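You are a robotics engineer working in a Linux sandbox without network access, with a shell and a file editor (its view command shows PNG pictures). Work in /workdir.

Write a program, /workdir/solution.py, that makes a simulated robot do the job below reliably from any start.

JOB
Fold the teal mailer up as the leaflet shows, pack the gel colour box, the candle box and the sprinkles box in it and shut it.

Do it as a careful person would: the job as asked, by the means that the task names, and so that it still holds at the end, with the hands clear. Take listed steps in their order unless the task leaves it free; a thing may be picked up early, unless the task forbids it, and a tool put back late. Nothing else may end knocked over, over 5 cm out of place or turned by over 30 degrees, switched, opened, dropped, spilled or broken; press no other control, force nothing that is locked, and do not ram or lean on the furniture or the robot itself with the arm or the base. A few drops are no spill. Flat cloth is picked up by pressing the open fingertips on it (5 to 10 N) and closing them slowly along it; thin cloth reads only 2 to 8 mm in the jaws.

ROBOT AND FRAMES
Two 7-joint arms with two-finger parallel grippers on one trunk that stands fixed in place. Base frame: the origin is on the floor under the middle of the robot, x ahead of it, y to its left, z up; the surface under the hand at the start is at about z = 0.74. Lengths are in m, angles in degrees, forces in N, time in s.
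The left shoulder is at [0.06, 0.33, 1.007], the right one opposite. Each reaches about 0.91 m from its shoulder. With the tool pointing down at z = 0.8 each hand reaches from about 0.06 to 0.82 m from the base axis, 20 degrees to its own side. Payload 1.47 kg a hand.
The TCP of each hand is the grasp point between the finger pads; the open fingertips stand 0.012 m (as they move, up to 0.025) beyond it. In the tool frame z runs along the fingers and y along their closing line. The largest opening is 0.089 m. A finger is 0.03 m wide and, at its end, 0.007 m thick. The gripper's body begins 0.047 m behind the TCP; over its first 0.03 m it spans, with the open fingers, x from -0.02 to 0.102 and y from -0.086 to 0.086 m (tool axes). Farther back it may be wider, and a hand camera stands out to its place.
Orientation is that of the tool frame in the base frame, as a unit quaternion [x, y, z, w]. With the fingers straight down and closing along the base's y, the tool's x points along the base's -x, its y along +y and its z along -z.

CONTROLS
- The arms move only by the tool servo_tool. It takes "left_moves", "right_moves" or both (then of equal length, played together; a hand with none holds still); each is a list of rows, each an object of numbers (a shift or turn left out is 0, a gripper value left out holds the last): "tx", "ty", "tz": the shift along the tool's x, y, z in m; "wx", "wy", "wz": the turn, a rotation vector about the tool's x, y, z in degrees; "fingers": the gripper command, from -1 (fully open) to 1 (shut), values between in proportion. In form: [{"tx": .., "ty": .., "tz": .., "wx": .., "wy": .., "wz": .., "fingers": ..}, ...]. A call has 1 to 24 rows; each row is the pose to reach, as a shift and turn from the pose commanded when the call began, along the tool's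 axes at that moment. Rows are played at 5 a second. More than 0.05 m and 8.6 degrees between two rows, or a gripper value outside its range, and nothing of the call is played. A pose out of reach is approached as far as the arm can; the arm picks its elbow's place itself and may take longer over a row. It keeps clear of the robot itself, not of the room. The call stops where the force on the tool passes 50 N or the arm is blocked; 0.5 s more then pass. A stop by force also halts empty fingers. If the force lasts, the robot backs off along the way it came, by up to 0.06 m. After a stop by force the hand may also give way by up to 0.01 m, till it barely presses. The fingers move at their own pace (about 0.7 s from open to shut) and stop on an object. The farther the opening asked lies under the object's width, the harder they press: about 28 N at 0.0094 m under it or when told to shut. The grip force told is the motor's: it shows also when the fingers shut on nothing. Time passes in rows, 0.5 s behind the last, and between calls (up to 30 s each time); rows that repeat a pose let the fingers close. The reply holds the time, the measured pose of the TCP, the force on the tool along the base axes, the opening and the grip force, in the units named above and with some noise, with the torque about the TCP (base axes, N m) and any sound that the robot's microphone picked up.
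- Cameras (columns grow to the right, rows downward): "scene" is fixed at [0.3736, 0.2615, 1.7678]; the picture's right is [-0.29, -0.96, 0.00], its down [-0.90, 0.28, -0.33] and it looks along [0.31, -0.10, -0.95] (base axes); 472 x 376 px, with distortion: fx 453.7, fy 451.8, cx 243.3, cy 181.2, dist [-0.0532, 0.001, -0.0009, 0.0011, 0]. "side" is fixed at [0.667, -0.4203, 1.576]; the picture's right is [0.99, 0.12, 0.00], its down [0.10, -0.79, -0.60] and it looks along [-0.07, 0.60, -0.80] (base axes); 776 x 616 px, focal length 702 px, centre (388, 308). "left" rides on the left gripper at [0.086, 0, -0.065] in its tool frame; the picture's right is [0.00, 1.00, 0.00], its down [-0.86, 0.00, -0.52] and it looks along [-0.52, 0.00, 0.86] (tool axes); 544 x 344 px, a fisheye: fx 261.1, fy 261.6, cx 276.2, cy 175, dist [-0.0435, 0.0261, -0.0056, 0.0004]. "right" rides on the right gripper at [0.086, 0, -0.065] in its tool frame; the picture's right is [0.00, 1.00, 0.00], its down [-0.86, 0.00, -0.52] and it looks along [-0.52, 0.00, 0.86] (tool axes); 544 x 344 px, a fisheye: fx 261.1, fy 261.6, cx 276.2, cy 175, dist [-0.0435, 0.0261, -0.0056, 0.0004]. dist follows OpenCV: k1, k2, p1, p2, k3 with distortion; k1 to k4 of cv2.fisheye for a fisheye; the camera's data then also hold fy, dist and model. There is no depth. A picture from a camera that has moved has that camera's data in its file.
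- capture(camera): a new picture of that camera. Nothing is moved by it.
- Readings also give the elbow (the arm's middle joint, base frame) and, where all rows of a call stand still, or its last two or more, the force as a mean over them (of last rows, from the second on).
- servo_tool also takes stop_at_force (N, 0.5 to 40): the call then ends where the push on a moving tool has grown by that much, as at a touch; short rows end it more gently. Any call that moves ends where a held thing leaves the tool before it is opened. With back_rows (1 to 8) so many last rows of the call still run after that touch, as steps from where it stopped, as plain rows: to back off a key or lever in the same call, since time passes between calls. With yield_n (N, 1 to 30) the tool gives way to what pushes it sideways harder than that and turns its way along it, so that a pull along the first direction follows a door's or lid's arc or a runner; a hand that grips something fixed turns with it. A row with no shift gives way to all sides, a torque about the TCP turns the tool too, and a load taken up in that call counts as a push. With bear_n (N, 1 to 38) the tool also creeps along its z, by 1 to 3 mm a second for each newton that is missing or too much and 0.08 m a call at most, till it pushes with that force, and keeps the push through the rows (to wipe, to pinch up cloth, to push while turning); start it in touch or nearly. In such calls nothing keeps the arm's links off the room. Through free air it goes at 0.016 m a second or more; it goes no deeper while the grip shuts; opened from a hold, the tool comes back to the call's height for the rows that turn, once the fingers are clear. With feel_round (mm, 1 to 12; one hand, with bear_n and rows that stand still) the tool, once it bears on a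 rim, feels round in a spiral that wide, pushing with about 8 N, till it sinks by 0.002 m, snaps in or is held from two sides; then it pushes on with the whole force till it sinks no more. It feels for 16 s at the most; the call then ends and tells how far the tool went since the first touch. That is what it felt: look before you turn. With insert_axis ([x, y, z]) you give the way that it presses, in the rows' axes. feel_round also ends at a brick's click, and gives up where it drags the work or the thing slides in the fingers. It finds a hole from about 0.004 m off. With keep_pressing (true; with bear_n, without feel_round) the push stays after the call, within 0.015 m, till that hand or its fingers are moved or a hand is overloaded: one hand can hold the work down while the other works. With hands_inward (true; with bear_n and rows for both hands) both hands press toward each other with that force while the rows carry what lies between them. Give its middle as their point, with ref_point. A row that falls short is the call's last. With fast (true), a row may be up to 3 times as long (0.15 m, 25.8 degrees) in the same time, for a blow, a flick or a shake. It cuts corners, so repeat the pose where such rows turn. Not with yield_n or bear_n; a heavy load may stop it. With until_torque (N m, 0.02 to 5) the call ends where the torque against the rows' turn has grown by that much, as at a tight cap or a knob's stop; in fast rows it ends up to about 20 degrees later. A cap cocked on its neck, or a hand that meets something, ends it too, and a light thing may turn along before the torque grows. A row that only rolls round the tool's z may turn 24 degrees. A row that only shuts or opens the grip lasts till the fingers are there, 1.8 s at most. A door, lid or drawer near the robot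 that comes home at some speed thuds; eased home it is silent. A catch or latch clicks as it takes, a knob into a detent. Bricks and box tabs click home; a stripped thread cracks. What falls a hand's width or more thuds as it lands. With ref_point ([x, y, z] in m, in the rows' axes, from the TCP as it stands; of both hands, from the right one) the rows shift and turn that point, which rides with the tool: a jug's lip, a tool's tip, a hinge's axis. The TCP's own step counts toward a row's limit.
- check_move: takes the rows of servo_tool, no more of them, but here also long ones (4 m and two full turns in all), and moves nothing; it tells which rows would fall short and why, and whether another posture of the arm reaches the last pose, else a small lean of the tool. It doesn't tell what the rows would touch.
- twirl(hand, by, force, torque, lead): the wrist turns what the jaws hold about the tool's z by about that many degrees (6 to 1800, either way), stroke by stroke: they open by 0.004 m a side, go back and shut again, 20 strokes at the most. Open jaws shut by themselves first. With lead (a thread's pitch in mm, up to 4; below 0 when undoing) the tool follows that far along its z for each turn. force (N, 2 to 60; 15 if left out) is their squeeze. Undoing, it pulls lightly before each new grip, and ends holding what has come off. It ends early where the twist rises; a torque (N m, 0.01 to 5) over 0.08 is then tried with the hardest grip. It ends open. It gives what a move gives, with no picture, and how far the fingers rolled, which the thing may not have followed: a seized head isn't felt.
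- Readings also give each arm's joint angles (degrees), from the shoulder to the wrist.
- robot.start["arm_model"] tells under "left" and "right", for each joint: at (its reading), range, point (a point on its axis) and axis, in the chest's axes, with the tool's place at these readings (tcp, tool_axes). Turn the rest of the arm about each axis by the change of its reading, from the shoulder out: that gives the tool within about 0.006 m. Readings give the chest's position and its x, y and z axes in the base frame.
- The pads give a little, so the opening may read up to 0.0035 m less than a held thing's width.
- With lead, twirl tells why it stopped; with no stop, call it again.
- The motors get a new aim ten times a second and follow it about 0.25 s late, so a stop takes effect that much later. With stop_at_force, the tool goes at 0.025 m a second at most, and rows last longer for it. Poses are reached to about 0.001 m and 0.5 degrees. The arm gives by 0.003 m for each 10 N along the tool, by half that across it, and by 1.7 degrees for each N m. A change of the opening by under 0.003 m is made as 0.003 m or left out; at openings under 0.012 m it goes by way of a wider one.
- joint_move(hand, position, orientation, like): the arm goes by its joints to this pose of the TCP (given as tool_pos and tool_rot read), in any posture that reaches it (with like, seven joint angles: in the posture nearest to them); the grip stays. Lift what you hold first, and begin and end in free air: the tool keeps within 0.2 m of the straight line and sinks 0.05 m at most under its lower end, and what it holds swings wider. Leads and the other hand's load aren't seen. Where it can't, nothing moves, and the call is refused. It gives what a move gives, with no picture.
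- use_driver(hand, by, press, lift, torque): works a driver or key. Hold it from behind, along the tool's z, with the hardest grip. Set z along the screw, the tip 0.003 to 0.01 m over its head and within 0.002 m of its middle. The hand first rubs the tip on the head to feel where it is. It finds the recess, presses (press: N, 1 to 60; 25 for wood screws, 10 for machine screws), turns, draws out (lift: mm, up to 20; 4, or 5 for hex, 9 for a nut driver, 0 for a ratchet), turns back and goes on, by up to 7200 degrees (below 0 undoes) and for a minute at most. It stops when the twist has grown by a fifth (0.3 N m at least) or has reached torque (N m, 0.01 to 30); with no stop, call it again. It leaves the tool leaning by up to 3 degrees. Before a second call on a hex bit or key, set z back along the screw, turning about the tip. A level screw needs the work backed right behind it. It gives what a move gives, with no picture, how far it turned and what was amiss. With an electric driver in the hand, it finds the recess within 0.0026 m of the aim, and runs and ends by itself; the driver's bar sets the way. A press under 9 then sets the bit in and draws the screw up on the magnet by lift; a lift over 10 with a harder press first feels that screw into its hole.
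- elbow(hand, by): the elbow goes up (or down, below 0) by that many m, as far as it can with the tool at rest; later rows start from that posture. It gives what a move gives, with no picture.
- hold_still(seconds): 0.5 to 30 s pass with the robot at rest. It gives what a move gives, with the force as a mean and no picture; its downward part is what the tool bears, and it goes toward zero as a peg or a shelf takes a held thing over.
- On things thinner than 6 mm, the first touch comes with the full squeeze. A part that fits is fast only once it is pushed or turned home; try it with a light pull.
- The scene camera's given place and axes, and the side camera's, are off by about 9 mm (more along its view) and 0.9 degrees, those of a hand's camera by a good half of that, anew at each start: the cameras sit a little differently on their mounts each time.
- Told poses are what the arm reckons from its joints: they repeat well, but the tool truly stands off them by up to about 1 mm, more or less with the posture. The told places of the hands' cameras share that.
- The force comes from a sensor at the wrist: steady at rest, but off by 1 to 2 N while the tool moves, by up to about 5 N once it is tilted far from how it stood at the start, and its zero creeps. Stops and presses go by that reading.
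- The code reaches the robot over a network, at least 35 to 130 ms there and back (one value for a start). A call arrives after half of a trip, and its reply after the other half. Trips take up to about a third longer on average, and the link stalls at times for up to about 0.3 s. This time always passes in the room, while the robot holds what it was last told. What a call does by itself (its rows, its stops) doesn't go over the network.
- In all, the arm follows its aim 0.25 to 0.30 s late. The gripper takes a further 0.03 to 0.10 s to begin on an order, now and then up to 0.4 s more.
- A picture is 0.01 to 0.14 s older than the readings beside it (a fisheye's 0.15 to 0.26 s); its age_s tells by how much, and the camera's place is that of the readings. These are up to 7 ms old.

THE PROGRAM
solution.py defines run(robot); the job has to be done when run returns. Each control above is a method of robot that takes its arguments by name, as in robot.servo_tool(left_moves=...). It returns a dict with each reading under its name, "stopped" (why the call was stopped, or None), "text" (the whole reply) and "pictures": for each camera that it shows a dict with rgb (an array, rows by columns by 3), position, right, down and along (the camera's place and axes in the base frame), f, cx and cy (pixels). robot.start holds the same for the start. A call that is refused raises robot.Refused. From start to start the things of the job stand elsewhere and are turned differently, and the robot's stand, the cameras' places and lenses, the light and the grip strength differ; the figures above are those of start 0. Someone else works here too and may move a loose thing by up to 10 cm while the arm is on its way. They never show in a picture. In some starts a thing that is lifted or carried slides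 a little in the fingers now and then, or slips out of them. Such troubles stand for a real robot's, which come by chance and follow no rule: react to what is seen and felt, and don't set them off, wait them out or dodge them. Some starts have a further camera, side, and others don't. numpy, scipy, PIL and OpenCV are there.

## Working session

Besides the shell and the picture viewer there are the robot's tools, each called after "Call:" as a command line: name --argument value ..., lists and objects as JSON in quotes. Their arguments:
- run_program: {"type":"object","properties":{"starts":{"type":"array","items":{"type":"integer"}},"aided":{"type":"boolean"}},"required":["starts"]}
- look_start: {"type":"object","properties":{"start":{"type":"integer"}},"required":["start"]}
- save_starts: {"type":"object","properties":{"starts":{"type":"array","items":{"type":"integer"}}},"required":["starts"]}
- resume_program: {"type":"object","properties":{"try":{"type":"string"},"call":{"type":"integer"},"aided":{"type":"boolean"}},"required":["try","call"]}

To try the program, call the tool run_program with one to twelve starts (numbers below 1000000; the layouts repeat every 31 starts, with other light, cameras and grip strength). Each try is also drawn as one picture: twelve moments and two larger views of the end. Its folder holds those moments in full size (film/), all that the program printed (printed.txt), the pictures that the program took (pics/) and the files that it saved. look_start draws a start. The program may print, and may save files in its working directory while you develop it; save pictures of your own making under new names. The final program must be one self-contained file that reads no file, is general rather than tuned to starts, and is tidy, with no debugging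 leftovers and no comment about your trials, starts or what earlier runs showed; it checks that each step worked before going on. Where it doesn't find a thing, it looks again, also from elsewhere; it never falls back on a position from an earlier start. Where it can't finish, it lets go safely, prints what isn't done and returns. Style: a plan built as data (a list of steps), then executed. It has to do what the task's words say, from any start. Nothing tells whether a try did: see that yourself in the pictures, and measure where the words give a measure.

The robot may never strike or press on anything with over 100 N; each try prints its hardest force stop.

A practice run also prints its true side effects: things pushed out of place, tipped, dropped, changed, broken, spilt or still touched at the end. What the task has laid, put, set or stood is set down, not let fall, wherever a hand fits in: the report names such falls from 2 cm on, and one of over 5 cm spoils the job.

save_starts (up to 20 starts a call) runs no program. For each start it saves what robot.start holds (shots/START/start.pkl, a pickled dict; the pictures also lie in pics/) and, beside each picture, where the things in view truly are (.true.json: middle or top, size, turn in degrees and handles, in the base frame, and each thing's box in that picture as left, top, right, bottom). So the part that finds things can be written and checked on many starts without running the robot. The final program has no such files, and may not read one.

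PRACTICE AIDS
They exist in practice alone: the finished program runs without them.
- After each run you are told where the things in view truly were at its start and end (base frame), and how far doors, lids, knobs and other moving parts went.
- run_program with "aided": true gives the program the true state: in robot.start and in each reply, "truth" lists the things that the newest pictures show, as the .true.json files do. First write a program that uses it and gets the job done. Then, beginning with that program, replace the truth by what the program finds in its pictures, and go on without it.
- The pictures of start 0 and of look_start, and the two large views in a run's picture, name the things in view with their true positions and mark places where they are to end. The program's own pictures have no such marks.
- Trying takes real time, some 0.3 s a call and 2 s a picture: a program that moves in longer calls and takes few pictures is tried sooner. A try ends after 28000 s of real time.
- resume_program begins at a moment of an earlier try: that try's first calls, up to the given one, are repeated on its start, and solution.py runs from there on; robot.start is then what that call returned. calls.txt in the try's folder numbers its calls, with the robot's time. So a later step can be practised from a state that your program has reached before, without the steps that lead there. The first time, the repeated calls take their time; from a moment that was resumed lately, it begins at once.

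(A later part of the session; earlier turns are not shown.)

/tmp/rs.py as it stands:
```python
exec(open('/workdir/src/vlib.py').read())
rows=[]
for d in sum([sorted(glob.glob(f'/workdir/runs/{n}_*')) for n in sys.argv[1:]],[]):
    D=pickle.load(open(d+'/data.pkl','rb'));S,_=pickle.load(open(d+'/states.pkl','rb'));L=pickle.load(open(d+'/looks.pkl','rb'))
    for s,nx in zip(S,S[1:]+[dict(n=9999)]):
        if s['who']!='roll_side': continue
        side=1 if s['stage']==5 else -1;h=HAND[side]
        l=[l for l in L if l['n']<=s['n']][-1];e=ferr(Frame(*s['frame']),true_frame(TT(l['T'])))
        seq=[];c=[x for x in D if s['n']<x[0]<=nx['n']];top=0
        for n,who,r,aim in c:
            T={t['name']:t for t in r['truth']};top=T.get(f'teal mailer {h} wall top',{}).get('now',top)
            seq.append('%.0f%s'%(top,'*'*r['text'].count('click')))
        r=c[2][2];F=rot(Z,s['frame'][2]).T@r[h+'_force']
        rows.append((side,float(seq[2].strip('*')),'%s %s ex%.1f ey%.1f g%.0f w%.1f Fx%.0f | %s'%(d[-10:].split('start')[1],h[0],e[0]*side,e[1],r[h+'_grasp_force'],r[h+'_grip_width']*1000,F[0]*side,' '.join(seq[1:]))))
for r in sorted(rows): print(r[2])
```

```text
truly, at the end (base frame, m): teal mailer middle [0.476, 0.13, 0.741], turned -90.0 degrees; gel colour box middle [0.476, 0.189, 0.752], turned 180.0 degrees; teal mailer inside top [0.48, 0.13, 0.743], turned -90.0 degrees; candle box middle [0.477, 0.066, 0.752], turned 180.0 degrees; sprinkles box middle [0.474, 0.127, 0.753], turned 180.0 degrees; teal mailer left wall top middle [0.477, 0.235, 0.81], turned to 88.9 degrees (shut 90.0, open 0.0); teal mailer left outer wall middle [0.477, 0.238, 0.776], turned to 89.6 degrees (shut 90.0, open 0.0); teal mailer left inner wall middle [0.477, 0.231,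 0.776], turned to 90.5 degrees (shut 90.0, open 0.0); teal mailer left lid wing middle [0.477, 0.227, 0.782], turned to 89.1 degrees (shut 90.0, open 0.0); teal mailer left front ear middle [0.44, 0.235, 0.775], turned to 89.6 degrees (shut 90.0, open 0.0); teal mailer left back ear middle [0.512, 0.235, 0.774], turned to 89.6 degrees (shut 90.0, open 0.0); teal mailer lid middle [0.476, 0.13, 0.807], turned to 90.8 degrees (shut 90.0, open 0.0); teal mailer tuck flap middle [0.412, 0.13, 0.774], turned to 88.8 degrees (shut 90.0, open 0.0); teal mailer back wall middle [0.542, 0.129, 0.776], turned to 91.1 degrees (shut 90.0, open 0.0); teal mailer front wall middle [0.409, 0.13, 0.775], turned to 89.2 degrees (shut 90.0, open 0.0); teal mailer right wall top middle [0.475, 0.025, 0.81], turned to 84.9 degrees (shut 90.0, open 0.0)
truly, parts that move: teal mailer right front ear turns from 90 (shut) to 0 (open) degrees: -0 at the start, -1.5 to 158.4 on the way, 89.6 at the end; teal mailer front wall turns from 90 (shut) to 0 (open) degrees: 0 at the start, 0 to 135 on the way, 89.2 at the end; teal mailer right outer wall turns from 90 (shut) to 0 (open) degrees: 0 at the start, -0.4 to 90.4 on the way, 89.6 at the end; teal mailer right inner wall turns from 90 (shut) to 0 (open) degrees: 0 at the start, 0 to 132 on the way, 94.4 at the end; teal mailer right wall top turns from 90 (shut) to 0 (open) degrees: 0 at the start, 0 to 89.2 on the way, 84.9 at the end; teal mailer left front ear turns from 90 (shut) to 0 (open) degrees: -0 at the start, -1.5 to 156.2 on the way, 89.6 at the end; teal mailer right back ear turns from 90 (shut) to 0 (open) degrees: 0 at the start, 0 to 159.3 on the way, 89.6 at the end; teal mailer back wall turns from 90 (shut) to 0 (open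) degrees: -0 at the start, -1.7 to 120.6 on the way, 91.1 at the end

start 70: the program ran to its end; ended at 652 s after 417 calls; force stops 0; side effects: none; picture: runs/064_start70/film.png
truly, at the start (base frame, m): teal mailer middle [0.562, 0.147, 0.741], turned -19.0 degrees; gel colour box middle [0.422, -0.238, 0.757], turned 86.0 degrees; teal mailer inside top [0.564, 0.151, 0.743], turned -19.0 degrees; candle box middle [0.605, -0.258, 0.757], turned 87.0 degrees; sprinkles box middle [0.513, -0.248, 0.758], turned 80.0 degrees; teal mailer left outer wall middle [0.428, 0.194, 0.741], turned to 0.0 degrees (shut 90.0, open 0.0); teal mailer left wall top middle [0.392, 0.206, 0.741], turned to 0.0 degrees (shut 90.0, open 0.0); teal mailer left front ear middle [0.403, 0.097, 0.741], turned to -0.0 degrees (shut 90.0, open 0.0); teal mailer left inner wall middle [0.358, 0.218, 0.741], turned to 0.0 degrees (shut 90.0, open 0.0); teal mailer left back ear middle [0.467, 0.285, 0.741], turned to 0.0 degrees (shut 90.0, open 0.0); teal mailer front wall middle [0.53, 0.053, 0.741], turned to 0.0 degrees (shut 90.0, open 0.0); black slate board middle [0.513, -0.248, 0.744], turned 84.0 degrees; teal mailer back wall middle [0.595, 0.243, 0.741], turned to -0.0 degrees (shut 90.0, open 0.0); teal mailer left lid wing middle [0.512, 0.377, 0.741], turned to 0.0 degrees (shut 90.0, open 0.0); teal mailer lid middle [0.627, 0.336, 0.741], turned to 0.0 degrees (shut 90.0, open 0.0); teal mailer right front ear middle [0.658, 0.01, 0.741], turned to -0.0 degrees (shut 90.0, open 0.0)
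truly, at the end (base frame, m): teal mailer middle [0.48, 0.13, 0.741], turned -90.0 degrees; gel colour box middle [0.476, 0.191, 0.752], turned -179.0 degrees; teal mailer inside top [0.484, 0.13, 0.743], turned -90.0 degrees; candle box middle [0.479, 0.066, 0.752], turned 180.0 degrees; sprinkles box middle [0.475, 0.127, 0.753], turned -179.0 degrees; teal mailer left wall top middle [0.479, 0.235, 0.81], turned to 88.6 degrees (shut 90.0, open 0.0); teal mailer left outer wall middle [0.479, 0.239, 0.776], turned to 89.6 degrees (shut 90.0, open 0.0); teal mailer left inner wall middle [0.479, 0.232, 0.776], turned to 90.8 degrees (shut 90.0, open 0.0); teal mailer left lid wing middle [0.479, 0.227, 0.782], turned to 91.0 degrees (shut 90.0, open 0.0); teal mailer left back ear middle [0.515, 0.235, 0.774], turned to 89.6 degrees (shut 90.0, open 0.0); teal mailer left front ear middle [0.443, 0.235, 0.775], turned to 89.6 degrees (shut 90.0, open 0.0); teal mailer lid middle [0.48, 0.13, 0.807], turned to 90.7 degrees (shut 90.0, open 0.0); teal mailer back wall middle [0.546, 0.131, 0.776], turned to 91.1 degrees (shut 90.0, open 0.0); teal mailer tuck flap middle [0.416, 0.13, 0.775], turned to 88.9 degrees (shut 90.0, open 0.0); teal mailer front wall middle [0.413, 0.13, 0.775], turned to 89.2 degrees (shut 90.0, open 0.0); teal mailer right wall top middle [0.481, 0.025, 0.81], turned to 83.5 degrees (shut 90.0, open 0.0)
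truly, parts that move: teal mailer left outer wall turns from 90 (shut) to 0 (open) degrees: 0 at the start, 0 to 90.4 on the way, 89.6 at the end; teal mailer left wall top turns from 90 (shut) to 0 (open) degrees: 0 at the start, -2 to 89.8 on the way, 88.6 at the end; teal mailer left front ear turns from 90 (shut) to 0 (open) degrees: -0 at the start, -0 to 155.4 on the way, 89.6 at the end; teal mailer left inner wall turns from 90 (shut) to 0 (open) degrees: 0 at the start, 0 to 131.9 on the way, 90.8 at the end; teal mailer left back ear turns from 90 (shut) to 0 (open) degrees: 0 at the start, 0 to 161.1 on the way, 89.6 at the end; teal mailer front wall turns from 90 (shut) to 0 (open) degrees: 0 at the start, 0 to 133.7 on the way, 89.2 at the end; teal mailer back wall turns from 90 (shut) to 0 (open) degrees: -0 at the start, -1.6 to 123.2 on the way, 91.1 at the end; teal mailer left lid wing turns from 90 (shut) to 0 (open) degrees: 0 at the start, -0.1 to 153.6 on the way, 91 at the end

start 1001: the program ran to its end; ended at 892 s after 578 calls; force stops 0; side effects: none; picture: runs/064_start1001/film.png
truly, at the start (base frame, m): teal mailer middle [0.578, 0.257, 0.741], turned -79.0 degrees; gel colour box middle [0.604, -0.089, 0.757], turned -87.0 degrees; teal mailer inside top [0.582, 0.258, 0.743], turned -79.0 degrees; candle box middle [0.42, -0.091, 0.757], turned -86.0 degrees; sprinkles box middle [0.512, -0.09, 0.758], turned -93.0 degrees; teal mailer front wall middle [0.479, 0.238, 0.741], turned to 0.0 degrees (shut 90.0, open 0.0); teal mailer left front ear middle [0.455, 0.371, 0.741], turned to -0.0 degrees (shut 90.0, open 0.0); teal mailer right front ear middle [0.506, 0.106, 0.741], turned to -0.0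 degrees (shut 90.0, open 0.0); teal mailer left outer wall middle [0.551, 0.397, 0.741], turned to 0.0 degrees (shut 90.0, open 0.0); teal mailer right outer wall middle [0.605, 0.117, 0.741], turned to 0.0 degrees (shut 90.0, open 0.0); teal mailer left wall top middle [0.544, 0.434, 0.741], turned to 0.0 degrees (shut 90.0, open 0.0); teal mailer back wall middle [0.677, 0.276, 0.741], turned to -0.0 degrees (shut 90.0, open 0.0); black slate board middle [0.512, -0.09, 0.744], turned -89.0 degrees; teal mailer right wall top middle [0.612, 0.08, 0.741], turned to 0.0 degrees (shut 90.0, open 0.0); teal mailer left inner wall middle [0.537, 0.47, 0.741], turned to 0.0 degrees (shut 90.0, open 0.0); teal mailer left back ear middle [0.65, 0.408, 0.741], turned to 0.0 degrees (shut 90.0, open 0.0)
truly, at the end (base frame, m): teal mailer middle [0.518, 0.132, 0.741], turned -81.0 degrees; gel colour box middle [0.504, 0.193, 0.752], turned 8.0 degrees; teal mailer inside top [0.522, 0.133, 0.743], turned -81.0 degrees; candle box middle [0.525, 0.063, 0.752], turned 9.0 degrees; sprinkles box middle [0.515, 0.129, 0.753], turned 9.0 degrees; teal mailer left wall top middle [0.502, 0.236, 0.81], turned to 86.3 degrees (shut 90.0, open 0.0); teal mailer left lid wing middle [0.498, 0.227, 0.804], turned to 90.3 degrees (shut 90.0, open 0.0); teal mailer left outer wall middle [0.501, 0.239, 0.776], turned to 89.6 degrees (shut 90.0, open 0.0); teal mailer left inner wall middle [0.503, 0.232, 0.776], turned to 93.1 degrees (shut 90.0, open 0.0); teal mailer left front ear middle [0.466, 0.23, 0.774], turned to 89.6 degrees (shut 90.0, open 0.0); teal mailer left back ear middle [0.538, 0.242, 0.774], turned to 89.6 degrees (shut 90.0, open 0.0); teal mailer lid middle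 [0.522, 0.133, 0.828], turned to 72.5 degrees (shut 90.0, open 0.0); teal mailer tuck flap middle [0.458, 0.123, 0.816], turned to 102.1 degrees (shut 90.0, open 0.0); black slate board middle [0.512, -0.09, 0.744], turned -89.0 degrees; teal mailer back wall middle [0.583, 0.142, 0.776], turned to 90.7 degrees (shut 90.0, open 0.0); teal mailer front wall middle [0.453, 0.122, 0.775], turned to 90.1 degrees (shut 90.0, open 0.0)
truly, parts that move: teal mailer front wall turns from 90 (shut) to 0 (open) degrees: 0 at the start, 0 to 135 on the way, 90.1 at the end; teal mailer left front ear turns from 90 (shut) to 0 (open) degrees: -0 at the start, -1.5 to 156.4 on the way, 89.6 at the end; teal mailer right front ear turns from 90 (shut) to 0 (open) degrees: -0 at the start, -1.5 to 159.7 on the way, 89.6 at the end; teal mailer left outer wall turns from 90 (shut) to 0 (open) degrees: 0 at the start, 0 to 90.4 on the way, 89.6 at the end; teal mailer right outer wall turns from 90 (shut) to 0 (open) degrees: 0 at the start, -0.3 to 90.5 on the way, 89.7 at the end; teal mailer left wall top turns from 90 (shut) to 0 (open) degrees: 0 at the start, -0.7 to 88.3 on the way, 86.3 at the end; teal mailer back wall turns from 90 (shut) to 0 (open) degrees: -0 at the start, -1.7 to 126.6 on the way, 90.7 at the end; teal mailer right wall top turns from 90 (shut) to 0 (open) degrees: 0 at the start, 0 to 87.3 on the way, 81.7 at the end

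start 1012: the program ran to its end; ended at 703 s after 430 calls; force stops 0; side effects: none; picture: runs/064_start1012/film.png
truly, at the start (base frame, m): teal mailer middle [0.454, 0.237, 0.741], turned -102.0 degrees; gel colour box middle [0.438, -0.258, 0.757], turned 173.0 degrees; teal mailer inside top [0.458, 0.236, 0.743], turned -102.0 degrees; candle box middle [0.468, -0.077, 0.757], turned 174.0 degrees; sprinkles box middle [0.453, -0.167, 0.758], turned 167.0 degrees; teal mailer front wall middle [0.356, 0.259, 0.741], turned to 0.0 degrees (shut 90.0, open 0.0); black slate board middle [0.453, -0.167, 0.744], turned 171.0 degrees; teal mailer right front ear middle [0.329, 0.126, 0.741], turned to -0.0 degrees (shut 90.0, open 0.0); teal mailer right outer wall middle [0.424, 0.098, 0.741], turned to 0.0 degrees (shut 90.0, open 0.0); teal mailer back wall middle [0.553, 0.216, 0.741], turned to -0.0 degrees (shut 90.0, open 0.0); teal mailer right inner wall middle [0.408, 0.026, 0.741], turned to 0.0 degrees (shut 90.0, open 0.0); teal mailer right wall top middle [0.416, 0.062, 0.741], turned to 0.0 degrees (shut 90.0, open 0.0); teal mailer left front ear middle [0.386, 0.39, 0.741], turned to -0.0 degrees (shut 90.0, open 0.0); teal mailer left outer wall middle [0.484, 0.377, 0.741], turned to 0.0 degrees (shut 90.0, open 0.0); teal mailer right back ear middle [0.522, 0.084, 0.741], turned to 0.0 degrees (shut 90.0, open 0.0); teal mailer left wall top middle [0.492, 0.413, 0.741], turned to 0.0 degrees (shut 90.0, open 0.0)
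truly, at the end (base frame, m): teal mailer middle [0.478, 0.131, 0.741], turned -90.0 degrees; gel colour box middle [0.476, 0.191, 0.752], turned 180.0 degrees; teal mailer inside top [0.482, 0.131, 0.743], turned -90.0 degrees; sprinkles box middle [0.474, 0.129, 0.753], turned 179.0 degrees; teal mailer left wall top middle [0.478, 0.236, 0.81], turned to 88.4 degrees (shut 90.0, open 0.0); teal mailer left outer wall middle [0.478, 0.239, 0.776], turned to 89.6 degrees (shut 90.0, open 0.0); teal mailer left inner wall middle [0.478, 0.232, 0.776], turned to 91.0 degrees (shut 90.0, open 0.0); teal mailer left lid wing middle [0.478, 0.227, 0.782], turned to 91.9 degrees (shut 90.0, open 0.0); teal mailer left front ear middle [0.441, 0.236, 0.775], turned to 89.6 degrees (shut 90.0, open 0.0); teal mailer left back ear middle [0.514, 0.236, 0.774], turned to 89.6 degrees (shut 90.0, open 0.0); teal mailer lid middle [0.478, 0.131, 0.807], turned to 90.8 degrees (shut 90.0, open 0.0); black slate board middle [0.453, -0.167, 0.744], turned 171.0 degrees; teal mailer back wall middle [0.544, 0.131, 0.776], turned to 91.1 degrees (shut 90.0, open 0.0); teal mailer tuck flap middle [0.414, 0.131, 0.774], turned to 88.8 degrees (shut 90.0, open 0.0); teal mailer front wall middle [0.411, 0.131, 0.775], turned to 89.2 degrees (shut 90.0, open 0.0); teal mailer right wall top middle [0.478, 0.026, 0.81], turned to 83.7 degrees (shut 90.0, open 0.0)
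truly, parts that move: teal mailer front wall turns from 90 (shut) to 0 (open) degrees: 0 at the start, 0 to 134.2 on the way, 89.2 at the end; teal mailer right front ear turns from 90 (shut) to 0 (open) degrees: -0 at the start, -0.3 to 160.9 on the way, 89.6 at the end; teal mailer right outer wall turns from 90 (shut) to 0 (open) degrees: 0 at the start, -0.5 to 90.4 on the way, 89.6 at the end; teal mailer back wall turns from 90 (shut) to 0 (open) degrees: -0 at the start, -1.6 to 127.4 on the way, 91.1 at the end; teal mailer right inner wall turns from 90 (shut) to 0 (open) degrees: 0 at the start, 0 to 134.2 on the way, 95.6 at the end; teal mailer right wall top turns from 90 (shut) to 0 (open) degrees: 0 at the start, 0 to 88.3 on the way, 83.7 at the end; teal mailer left front ear turns from 90 (shut) to 0 (open) degrees: -0 at the start, -0.3 to 156.1 on the way, 89.6 at the end; teal mailer left outer wall turns from 90 (shut) to 0 (open) degrees: 0 at the start, 0 to 90.4 on the way, 89.6 at the end

start 1013: the program ran to its end; ended at 681 s after 411 calls; force stops 0; side effects: none; picture: runs/064_start1013/film.png
truly, at the start (base frame, m): teal mailer middle [0.453, 0.101, 0.741], turned -77.0 degrees; gel colour box middle [0.377, -0.244, 0.757], turned 85.0 degrees; teal mailer inside top [0.457, 0.102, 0.743], turned -77.0 degrees; candle box middle [0.559, -0.267, 0.757], turned 86.0 degrees; sprinkles box middle [0.468, -0.255, 0.758], turned 79.0 degrees; black slate board middle [0.468, -0.255, 0.744], turned 83.0 degrees; teal mailer front wall middle [0.356, 0.078, 0.741], turned to 0.0 degrees (shut 90.0, open 0.0); teal mailer right inner wall middle [0.503, -0.11, 0.741], turned to 0.0 degrees (shut 90.0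, open 0.0); teal mailer right front ear middle [0.387, -0.053, 0.741], turned to -0.0 degrees (shut 90.0, open 0.0); teal mailer right wall top middle [0.494, -0.074, 0.741], turned to 0.0 degrees (shut 90.0, open 0.0); teal mailer left front ear middle [0.326, 0.21, 0.741], turned to -0.0 degrees (shut 90.0, open 0.0); teal mailer right outer wall middle [0.486, -0.037, 0.741], turned to 0.0 degrees (shut 90.0, open 0.0); teal mailer left outer wall middle [0.421, 0.24, 0.741], turned to 0.0 degrees (shut 90.0, open 0.0); teal mailer back wall middle [0.551, 0.124, 0.741], turned to -0.0 degrees (shut 90.0, open 0.0); teal mailer left wall top middle [0.412, 0.276, 0.741], turned to 0.0 degrees (shut 90.0, open 0.0); teal mailer right back ear middle [0.581, -0.008, 0.741], turned to 0.0 degrees (shut 90.0, open 0.0)
truly, at the end (base frame, m): teal mailer middle [0.481, 0.125, 0.741], turned -89.0 degrees; gel colour box middle [0.473, 0.184, 0.752], turned -178.0 degrees; teal mailer inside top [0.485, 0.126, 0.743], turned -89.0 degrees; candle box middle [0.48, 0.059, 0.752], turned -178.0 degrees; sprinkles box middle [0.479, 0.121, 0.753], turned -179.0 degrees; teal mailer left wall top middle [0.479, 0.231, 0.81], turned to 87.7 degrees (shut 90.0, open 0.0); teal mailer left outer wall middle [0.479, 0.234, 0.776], turned to 89.6 degrees (shut 90.0, open 0.0); teal mailer left inner wall middle [0.479, 0.227, 0.776], turned to 91.7 degrees (shut 90.0, open 0.0); teal mailer left lid wing middle [0.479, 0.222, 0.782], turned to 91.7 degrees (shut 90.0, open 0.0); teal mailer left back ear middle [0.515, 0.231, 0.774], turned to 89.6 degrees (shut 90.0, open 0.0); teal mailer left front ear middle [0.442, 0.23, 0.775], turned to 89.6 degrees (shut 90.0, open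 0.0); teal mailer lid middle [0.481, 0.125, 0.807], turned to 90.7 degrees (shut 90.0, open 0.0); teal mailer back wall middle [0.547, 0.127, 0.776], turned to 91.1 degrees (shut 90.0, open 0.0); teal mailer tuck flap middle [0.417, 0.124, 0.775], turned to 88.9 degrees (shut 90.0, open 0.0); teal mailer front wall middle [0.414, 0.124, 0.775], turned to 89.2 degrees (shut 90.0, open 0.0); black slate board middle [0.468, -0.255, 0.744], turned 83.0 degrees
truly, parts that move: teal mailer front wall turns from 90 (shut) to 0 (open) degrees: 0 at the start, 0 to 135.6 on the way, 89.2 at the end; teal mailer right inner wall turns from 90 (shut) to 0 (open) degrees: 0 at the start, 0 to 134.5 on the way, 96.1 at the end; teal mailer right front ear turns from 90 (shut) to 0 (open) degrees: -0 at the start, -2.3 to 158.3 on the way, 89.6 at the end; teal mailer right wall top turns from 90 (shut) to 0 (open) degrees: 0 at the start, 0 to 88.1 on the way, 83.2 at the end; teal mailer left front ear turns from 90 (shut) to 0 (open) degrees: -0 at the start, -2.3 to 155.1 on the way, 89.6 at the end; teal mailer right outer wall turns from 90 (shut) to 0 (open) degrees: 0 at the start, -0.3 to 90.5 on the way, 89.6 at the end; teal mailer left outer wall turns from 90 (shut) to 0 (open) degrees: 0 at the start, 0 to 90.5 on the way, 89.6 at the end; teal mailer back wall turns from 90 (shut) to 0 (open) degrees: -0 at the start, -1.6 to 127.1 on the way, 91.1 at the end

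start 1014: the program ran to its end; ended at 673 s after 415 calls; force stops 0; side effects: none; picture: runs/064_start1014/film.png
truly, at the start (base frame, m): teal mailer middle [0.437, 0.149, 0.741], turned -92.0 degrees; gel colour box middle [0.548, -0.22, 0.757], turned -88.0 degrees; teal mailer inside top [0.441, 0.149, 0.743], turned -92.0 degrees; candle box middle [0.364, -0.219, 0.757], turned -87.0 degrees; sprinkles box middle [0.456, -0.219, 0.758], turned -94.0 degrees; teal mailer front wall middle [0.337, 0.153, 0.741], turned to 0.0 degrees (shut 90.0, open 0.0); teal mailer back wall middle [0.538, 0.145, 0.741], turned to -0.0 degrees (shut 90.0, open 0.0); teal mailer left outer wall middle [0.443, 0.291, 0.741], turned to 0.0 degrees (shut 90.0, open 0.0); teal mailer right outer wall middle [0.432, 0.006, 0.741], turned to 0.0 degrees (shut 90.0, open 0.0); black slate board middle [0.456, -0.219, 0.744], turned -90.0 degrees; teal mailer left front ear middle [0.343, 0.287, 0.741], turned to -0.0 degrees (shut 90.0, open 0.0); teal mailer left back ear middle [0.542, 0.28, 0.741], turned to 0.0 degrees (shut 90.0, open 0.0); teal mailer right front ear middle [0.333, 0.018, 0.741], turned to -0.0 degrees (shut 90.0, open 0.0); teal mailer right back ear middle [0.531, 0.01, 0.741], turned to 0.0 degrees (shut 90.0, open 0.0); teal mailer left wall top middle [0.444, 0.328, 0.741], turned to 0.0 degrees (shut 90.0, open 0.0); teal mailer right wall top middle [0.431, -0.031, 0.741], turned to 0.0 degrees (shut 90.0, open 0.0)
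truly, at the end (base frame, m): teal mailer middle [0.481, 0.128, 0.741], turned -91.0 degrees; gel colour box middle [0.478, 0.187, 0.752], turned 0.0 degrees; teal mailer inside top [0.485, 0.128, 0.743], turned -91.0 degrees; candle box middle [0.48, 0.063, 0.752], turned 0.0 degrees; sprinkles box middle [0.48, 0.124, 0.753], turned -1.0 degrees; teal mailer left wall top middle [0.484, 0.233, 0.81], turned to 87.0 degrees (shut 90.0, open 0.0); teal mailer left outer wall middle [0.484, 0.236, 0.776], turned to 89.6 degrees (shut 90.0, open 0.0); teal mailer left inner wall middle [0.483, 0.229, 0.776], turned to 92.4 degrees (shut 90.0, open 0.0); teal mailer left lid wing middle [0.483, 0.224, 0.782], turned to 90.2 degrees (shut 90.0, open 0.0); teal mailer left back ear middle [0.519, 0.232, 0.774], turned to 89.6 degrees (shut 90.0, open 0.0); teal mailer left front ear middle [0.447, 0.234, 0.775], turned to 89.6 degrees (shut 90.0, open 0.0); teal mailer lid middle [0.481, 0.128, 0.807], turned to 90.7 degrees (shut 90.0, open 0.0); black slate board middle [0.456, -0.219, 0.744], turned -90.0 degrees; teal mailer back wall middle [0.547, 0.126, 0.776], turned to 91.1 degrees (shut 90.0, open 0.0); teal mailer tuck flap middle [0.417, 0.129, 0.775], turned to 88.9 degrees (shut 90.0, open 0.0); teal mailer front wall middle [0.414, 0.129, 0.775], turned to 89.2 degrees (shut 90.0, open 0.0)
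truly, parts that move: teal mailer front wall turns from 90 (shut) to 0 (open) degrees: 0 at the start, 0 to 134.7 on the way, 89.2 at the end; teal mailer back wall turns from 90 (shut) to 0 (open) degrees: -0 at the start, -1.5 to 127 on the way, 91.1 at the end; teal mailer left outer wall turns from 90 (shut) to 0 (open) degrees: 0 at the start, 0 to 90.4 on the way, 89.6 at the end; teal mailer right outer wall turns from 90 (shut) to 0 (open) degrees: 0 at the start, -0.3 to 90.5 on the way, 89.6 at the end; teal mailer left front ear turns from 90 (shut) to 0 (open) degrees: -0 at the start, -1.1 to 157.4 on the way, 89.6 at the end; teal mailer left back ear turns from 90 (shut) to 0 (open) degrees: 0 at the start, 0 to 160.6 on the way, 89.6 at the end; teal mailer right front ear turns from 90 (shut) to 0 (open) degrees: -0 at the start, -1.1 to 159.8 on the way, 89.6 at the end; teal mailer right back ear turns from 90 (shut) to 0 (open) degrees: 0 at the start, 0 to 157.6 on the way, 89.6 at the end

start 1015: the program ran to its end; ended at 748 s after 463 calls; force stops 1, the hardest at 50 N; side effects: none; picture: runs/064_start1015/film.png
truly, at the start (base frame, m): teal mailer middle [0.495, 0.11, 0.741], turned -112.0 degrees; gel colour box middle [0.424, -0.288, 0.757], turned 75.0 degrees; teal mailer inside top [0.498, 0.109, 0.743], turned -112.0 degrees; candle box middle [0.601, -0.34, 0.757], turned 76.0 degrees; sprinkles box middle [0.512, -0.314, 0.758], turned 69.0 degrees; teal mailer front wall middle [0.402, 0.149, 0.741], turned to 0.0 degrees (shut 90.0, open 0.0); teal mailer right front ear middle [0.351, 0.024, 0.741], turned to -0.0 degrees (shut 90.0, open 0.0); teal mailer right outer wall middle [0.44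, -0.021, 0.741], turned to 0.0 degrees (shut 90.0, open 0.0); teal mailer back wall middle [0.588, 0.072, 0.741], turned to -0.0 degrees (shut 90.0, open 0.0); teal mailer left front ear middle [0.455, 0.273, 0.741], turned to -0.0 degrees (shut 90.0, open 0.0); teal mailer right wall top middle [0.426, -0.056, 0.741], turned to 0.0 degrees (shut 90.0, open 0.0); teal mailer left outer wall middle [0.549, 0.242, 0.741], turned to 0.0 degrees (shut 90.0, open 0.0); teal mailer right inner wall middle [0.412, -0.09, 0.741], turned to 0.0 degrees (shut 90.0, open 0.0); black slate board middle [0.512, -0.314, 0.744], turned 73.0 degrees; teal mailer right back ear middle [0.535, -0.052, 0.741], turned to 0.0 degrees (shut 90.0, open 0.0); teal mailer left wall top middle [0.563, 0.277, 0.741], turned to 0.0 degrees (shut 90.0, open 0.0)
truly, at the end (base frame, m): teal mailer middle [0.479, 0.133, 0.741], turned -90.0 degrees; gel colour box middle [0.479, 0.195, 0.752], turned 179.0 degrees; teal mailer inside top [0.483, 0.133, 0.743], turned -90.0 degrees; sprinkles box middle [0.474, 0.133, 0.753], turned 179.0 degrees; teal mailer left wall top middle [0.48, 0.238, 0.81], turned to 79.1 degrees (shut 90.0, open 0.0); teal mailer left outer wall middle [0.48, 0.242, 0.776], turned to 89.7 degrees (shut 90.0, open 0.0); teal mailer left inner wall middle [0.48, 0.235, 0.777], turned to 100.2 degrees (shut 90.0, open 0.0); teal mailer left lid wing middle [0.48, 0.231, 0.782], turned to 89.2 degrees (shut 90.0, open 0.0); teal mailer left back ear middle [0.515, 0.238, 0.774], turned to 89.6 degrees (shut 90.0, open 0.0); teal mailer left front ear middle [0.443, 0.239, 0.775], turned to 89.6 degrees (shut 90.0, open 0.0); teal mailer lid middle [0.479, 0.133, 0.807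], turned to 90.9 degrees (shut 90.0, open 0.0); teal mailer back wall middle [0.545, 0.133, 0.776], turned to 91.1 degrees (shut 90.0, open 0.0); teal mailer tuck flap middle [0.415, 0.134, 0.774], turned to 88.7 degrees (shut 90.0, open 0.0); teal mailer front wall middle [0.412, 0.134, 0.775], turned to 89.2 degrees (shut 90.0, open 0.0); teal mailer right wall top middle [0.478, 0.028, 0.81], turned to 84.6 degrees (shut 90.0, open 0.0); teal mailer right outer wall middle [0.478, 0.025, 0.776], turned to 89.6 degrees (shut 90.0, open 0.0)
truly, parts that move: teal mailer front wall turns from 90 (shut) to 0 (open) degrees: 0 at the start, 0 to 134.8 on the way, 89.2 at the end; teal mailer right front ear turns from 90 (shut) to 0 (open) degrees: -0 at the start, -1.2 to 159.8 on the way, 89.6 at the end; teal mailer right outer wall turns from 90 (shut) to 0 (open) degrees: 0 at the start, -0.3 to 90.5 on the way, 89.6 at the end; teal mailer back wall turns from 90 (shut) to 0 (open) degrees: -0 at the start, -1.6 to 130.5 on the way, 91.1 at the end; teal mailer left front ear turns from 90 (shut) to 0 (open) degrees: -0 at the start, -1.2 to 156.2 on the way, 89.6 at the end; teal mailer right wall top turns from 90 (shut) to 0 (open) degrees: 0 at the start, 0 to 88.1 on the way, 84.6 at the end; teal mailer left outer wall turns from 90 (shut) to 0 (open) degrees: 0 at the start, 0 to 90.5 on the way, 89.7 at the end; teal mailer right inner wall turns from 90 (shut) to 0 (open) degrees: 0 at the start, 0 to 135.4 on the way, 94.8 at the end
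```

```bash
cd /workdir/src; python3 /tmp/rs.py 064; python3 /tmp/rs2.py 064; for d in ../runs/064_*; do echo $d; grep -E '^PRINT|^== end|straighten:5' $d/log.txt | cut -c1-170; done
```

```text
60 l ex0.1 ey-1.6 g12 w11.3 Fx0 | 39 52 59 60 62 78 81** 82 88
1006 l ex0.3 ey0.5 g7 w11.2 Fx-0 | 39 53 58 60 80** 80 88 89 89 91 92
1014 l ex-1.9 ey-0.4 g9 w11.2 Fx1 | 39 53 58 60 75 80** 86 89
70 l ex-1.0 ey0.7 g11 w10.9 Fx1 | 40 53 60 60 72 81** 84 88 90
1001 l ex-0.7 ey0.4 g11 w10.4 Fx-0 | 40 54 59 60 76 81** 86 88
1015 l ex-0.4 ey-0.1 g12 w10.4 Fx-2 | 41 54 60 60 61 67 80** 81
46 l ex-0.5 ey-0.3 g10 w10.4 Fx1 | 40 54 60 61 77 81** 85 88 90
81 l ex-0.5 ey-0.8 g11 w10.8 Fx-2 | 42 54 60 60 72 80** 84 87 88
1012 l ex0.4 ey-1.0 g10 w10.0 Fx1 | 43 56 59 61 76 80** 85 88 90
1000 l ex0.6 ey0.4 g8 w9.6 Fx-0 | 42 57 60 60 73 81** 83 88
1003 l ex0.2 ey0.8 g6 w9.9 Fx1 | 42 57 59 61 80** 80 83 88 88 90
1013 l ex-1.0 ey-0.3 g9 w9.7 Fx-0 | 41 57 60 60 74 80** 84 88 90
1001 r ex0.6 ey0.6 g13 w12.5 Fx2 | 37 48 57 60 68 80** 86 87
1006 r ex0.1 ey0.5 g10 w12.9 Fx4 | 39 49 56 60 69 81** 86 88
1014 r ex0.6 ey-0.3 g10 w12.3 Fx1 | 36 49 57 60 80** 81 87 89 91
1012 r ex-1.3 ey-0.7 g13 w12.4 Fx6 | 39 50 57 60 80** 82 87 88
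1015 r ex-0.6 ey0.8 g13 w11.6 Fx2 | 39 51 58 60 71 81** 87 88
1000 r ex-2.1 ey0.1 g14 w11.5 Fx6 | 41 52 58 60 69 81** 87 90
46 r ex0.5 ey0.2 g12 w11.2 Fx2 | 38 52 59 61 80** 82 87 89
70 r ex0.8 ey0.7 g12 w10.9 Fx4 | 41 53 59 60 72 81** 86 87 88
1013 r ex-1.3 ey-0.1 g12 w10.8 Fx2 | 38 54 59 60 63 80** 86 88
60 r ex1.5 ey-0.0 g12 w10.4 Fx2 | 41 54 60 60 61 71 76 78 80**
1003 r ex1.2 ey1.9 g8 w10.9 Fx0 | 46 55 59 60 62 66 66 72 77 80**
81 r ex-0.0 ey0.5 g10 w9.6 Fx3 | 41 57 59 60 61 73 81** 86 87
60 ey0 70/56 > 70/56 83/83 83/83 > 83.8/83.4 n6 top80
1003 ey1 68/55 > 68/55 85/82 85/82 > 85.7/82.3 n7 top80
1015 ey0 70/62 > 70/62 85/88 85/88 > 85.7/88.5 n3 top88
81 ey0 70/58 > 70/58 86/84 86/84 > 86.6/84.2 n4 top87
1006 ey-0 70/60 > 70/60 85/85 85/85 > 86.8/86.2 n3 top88
1013 ey-0 72/59 > 72/59 88/88 88/88 > 88.5/88.3 n3 top88
46 ey0 71/55 > 71/55 87/84 87/84 > 88.7/85.3 n2 top89
70 ey-0 70/58 > 70/58 88/83 88/83 > 89.0/84.1 n3 top88
1000 ey0 70/59 > 70/59 88/84 89/85 > 89.1/84.7 n3 top90
1012 ey-1 70/60 > 70/60 89/85 88/85 > 89.9/85.7 n2 top88
1001 ey-0 71/58 > 71/58 90/88 90/88 > 90.4/88.0 n3 top87
1014 ey-1 70/61 > 70/61 89/87 89/87 > 90.9/89.0 n2 top91
../runs/064_start1000
PRINT The mailer is folded, packed and shut.
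== end bw=91 fw=89 lbe=90 lfe=90 liw=93 llw=89 low=90 lwt=86 l=91 rbe=90 rfe=90 riw=94 rlw=95 row=90 rwt=86 tf=89
../runs/064_start1001
PRINT Could not pack the sprinkles box: stopped in row 8 (right hand): the held thing left the tool; the commanded pose is now the measured one
PRINT Could not shut the lid: the fold lid stands at only 76 degrees
PRINT Could not shut the lid: the fold lid stands at only 72 degrees
PRINT Could not shut the lid: the fold lid stands at only 72 degrees
PRINT stopped by the harness
== end bw=91 fw=90 lbe=90 lfe=90 liw=93 llw=90 low=90 lwt=86 l=72 rbe=90 rfe=90 riw=98 rlw=93 row=90 rwt=82 tf=102
../runs/064_start1003
PRINT The mailer is folded, packed and shut.
== end bw=91 fw=89 lbe=90 lfe=90 liw=92 llw=89 low=90 lwt=88 l=91 rbe=90 rfe=90 riw=105 rlw=92 row=90 rwt=74 tf=89
../runs/064_start1006
PRINT The mailer is folded, packed and shut.
== end bw=91 fw=89 lbe=90 lfe=90 liw=89 llw=90 low=90 lwt=91 l=91 rbe=90 rfe=90 riw=95 rlw=94 row=90 rwt=84 tf=89
../runs/064_start1012
PRINT The mailer is folded, packed and shut.
== end bw=91 fw=89 lbe=90 lfe=90 liw=91 llw=92 low=90 lwt=88 l=91 rbe=90 rfe=90 riw=96 rlw=94 row=90 rwt=84 tf=89
../runs/064_start1013
PRINT The mailer is folded, packed and shut.
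== end bw=91 fw=89 lbe=90 lfe=90 liw=92 llw=92 low=90 lwt=88 l=91 rbe=90 rfe=90 riw=96 rlw=93 row=90 rwt=83 tf=89
../runs/064_start1014
PRINT The mailer is folded, packed and shut.
== end bw=91 fw=89 lbe=90 lfe=90 liw=92 llw=90 low=90 lwt=87 l=91 rbe=90 rfe=90 riw=93 rlw=94 row=90 rwt=87 tf=89
../runs/064_start1015
PRINT Could not raise the back wall: the fold ('wall', 1) stands at only 57 degrees
PRINT The mailer is folded, packed and shut.
== end bw=91 fw=89 lbe=90 lfe=90 liw=100 llw=89 low=90 lwt=79 l=91 rbe=90 rfe=90 riw=95 rlw=94 row=90 rwt=85 tf=89
../runs/064_start46
PRINT The mailer is folded, packed and shut.
== end bw=91 fw=89 lbe=90 lfe=90 liw=90 llw=89 low=90 lwt=89 l=91 rbe=90 rfe=90 riw=94 rlw=94 row=90 rwt=85 tf=89
../runs/064_start60
PRINT The mailer is folded, packed and shut.
== end bw=91 fw=89 lbe=90 lfe=90 liw=93 llw=89 low=90 lwt=86 l=91 rbe=90 rfe=90 riw=104 rlw=92 row=90 rwt=75 tf=89
../runs/064_start70
PRINT The mailer is folded, packed and shut.
== end bw=91 fw=89 lbe=90 lfe=90 liw=91 llw=91 low=90 lwt=89 l=91 rbe=90 rfe=90 riw=96 rlw=94 row=90 rwt=84 tf=89
../runs/064_start81
PRINT The mailer is folded, packed and shut.
== end bw=91 fw=89 lbe=90 lfe=90 liw=93 llw=89 low=90 lwt=87 l=91 rbe=90 rfe=90 riw=96 rlw=94 row=90 rwt=83 tf=89
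```

```bash
cd /workdir; ls; ls runs | tail -15; wc -l src/*.py; cat runs/064_start1001/printed.txt | tail -30
```

```text
dev
final_v1.py
pics
runs
shots
solution.py
src
start0
v
061_start1000
062_start1000
063_start1000
064_start1000
064_start1001
064_start1003
064_start1006
064_start1012
064_start1013
064_start1014
064_start1015
064_start46
064_start60
064_start70
064_start81
  281 src/a_core.py
   92 src/b_1model.py
  222 src/b_2vision.py
  140 src/b_3things.py
  182 src/b_4bench.py
  544 src/c_job.py
   84 src/clear.py
  122 src/d_dev.py
   38 src/e_truth.py
   11 src/edit.py
   80 src/fake.py
   40 src/vlib.py
   10 src/x.py
 1846 total
```

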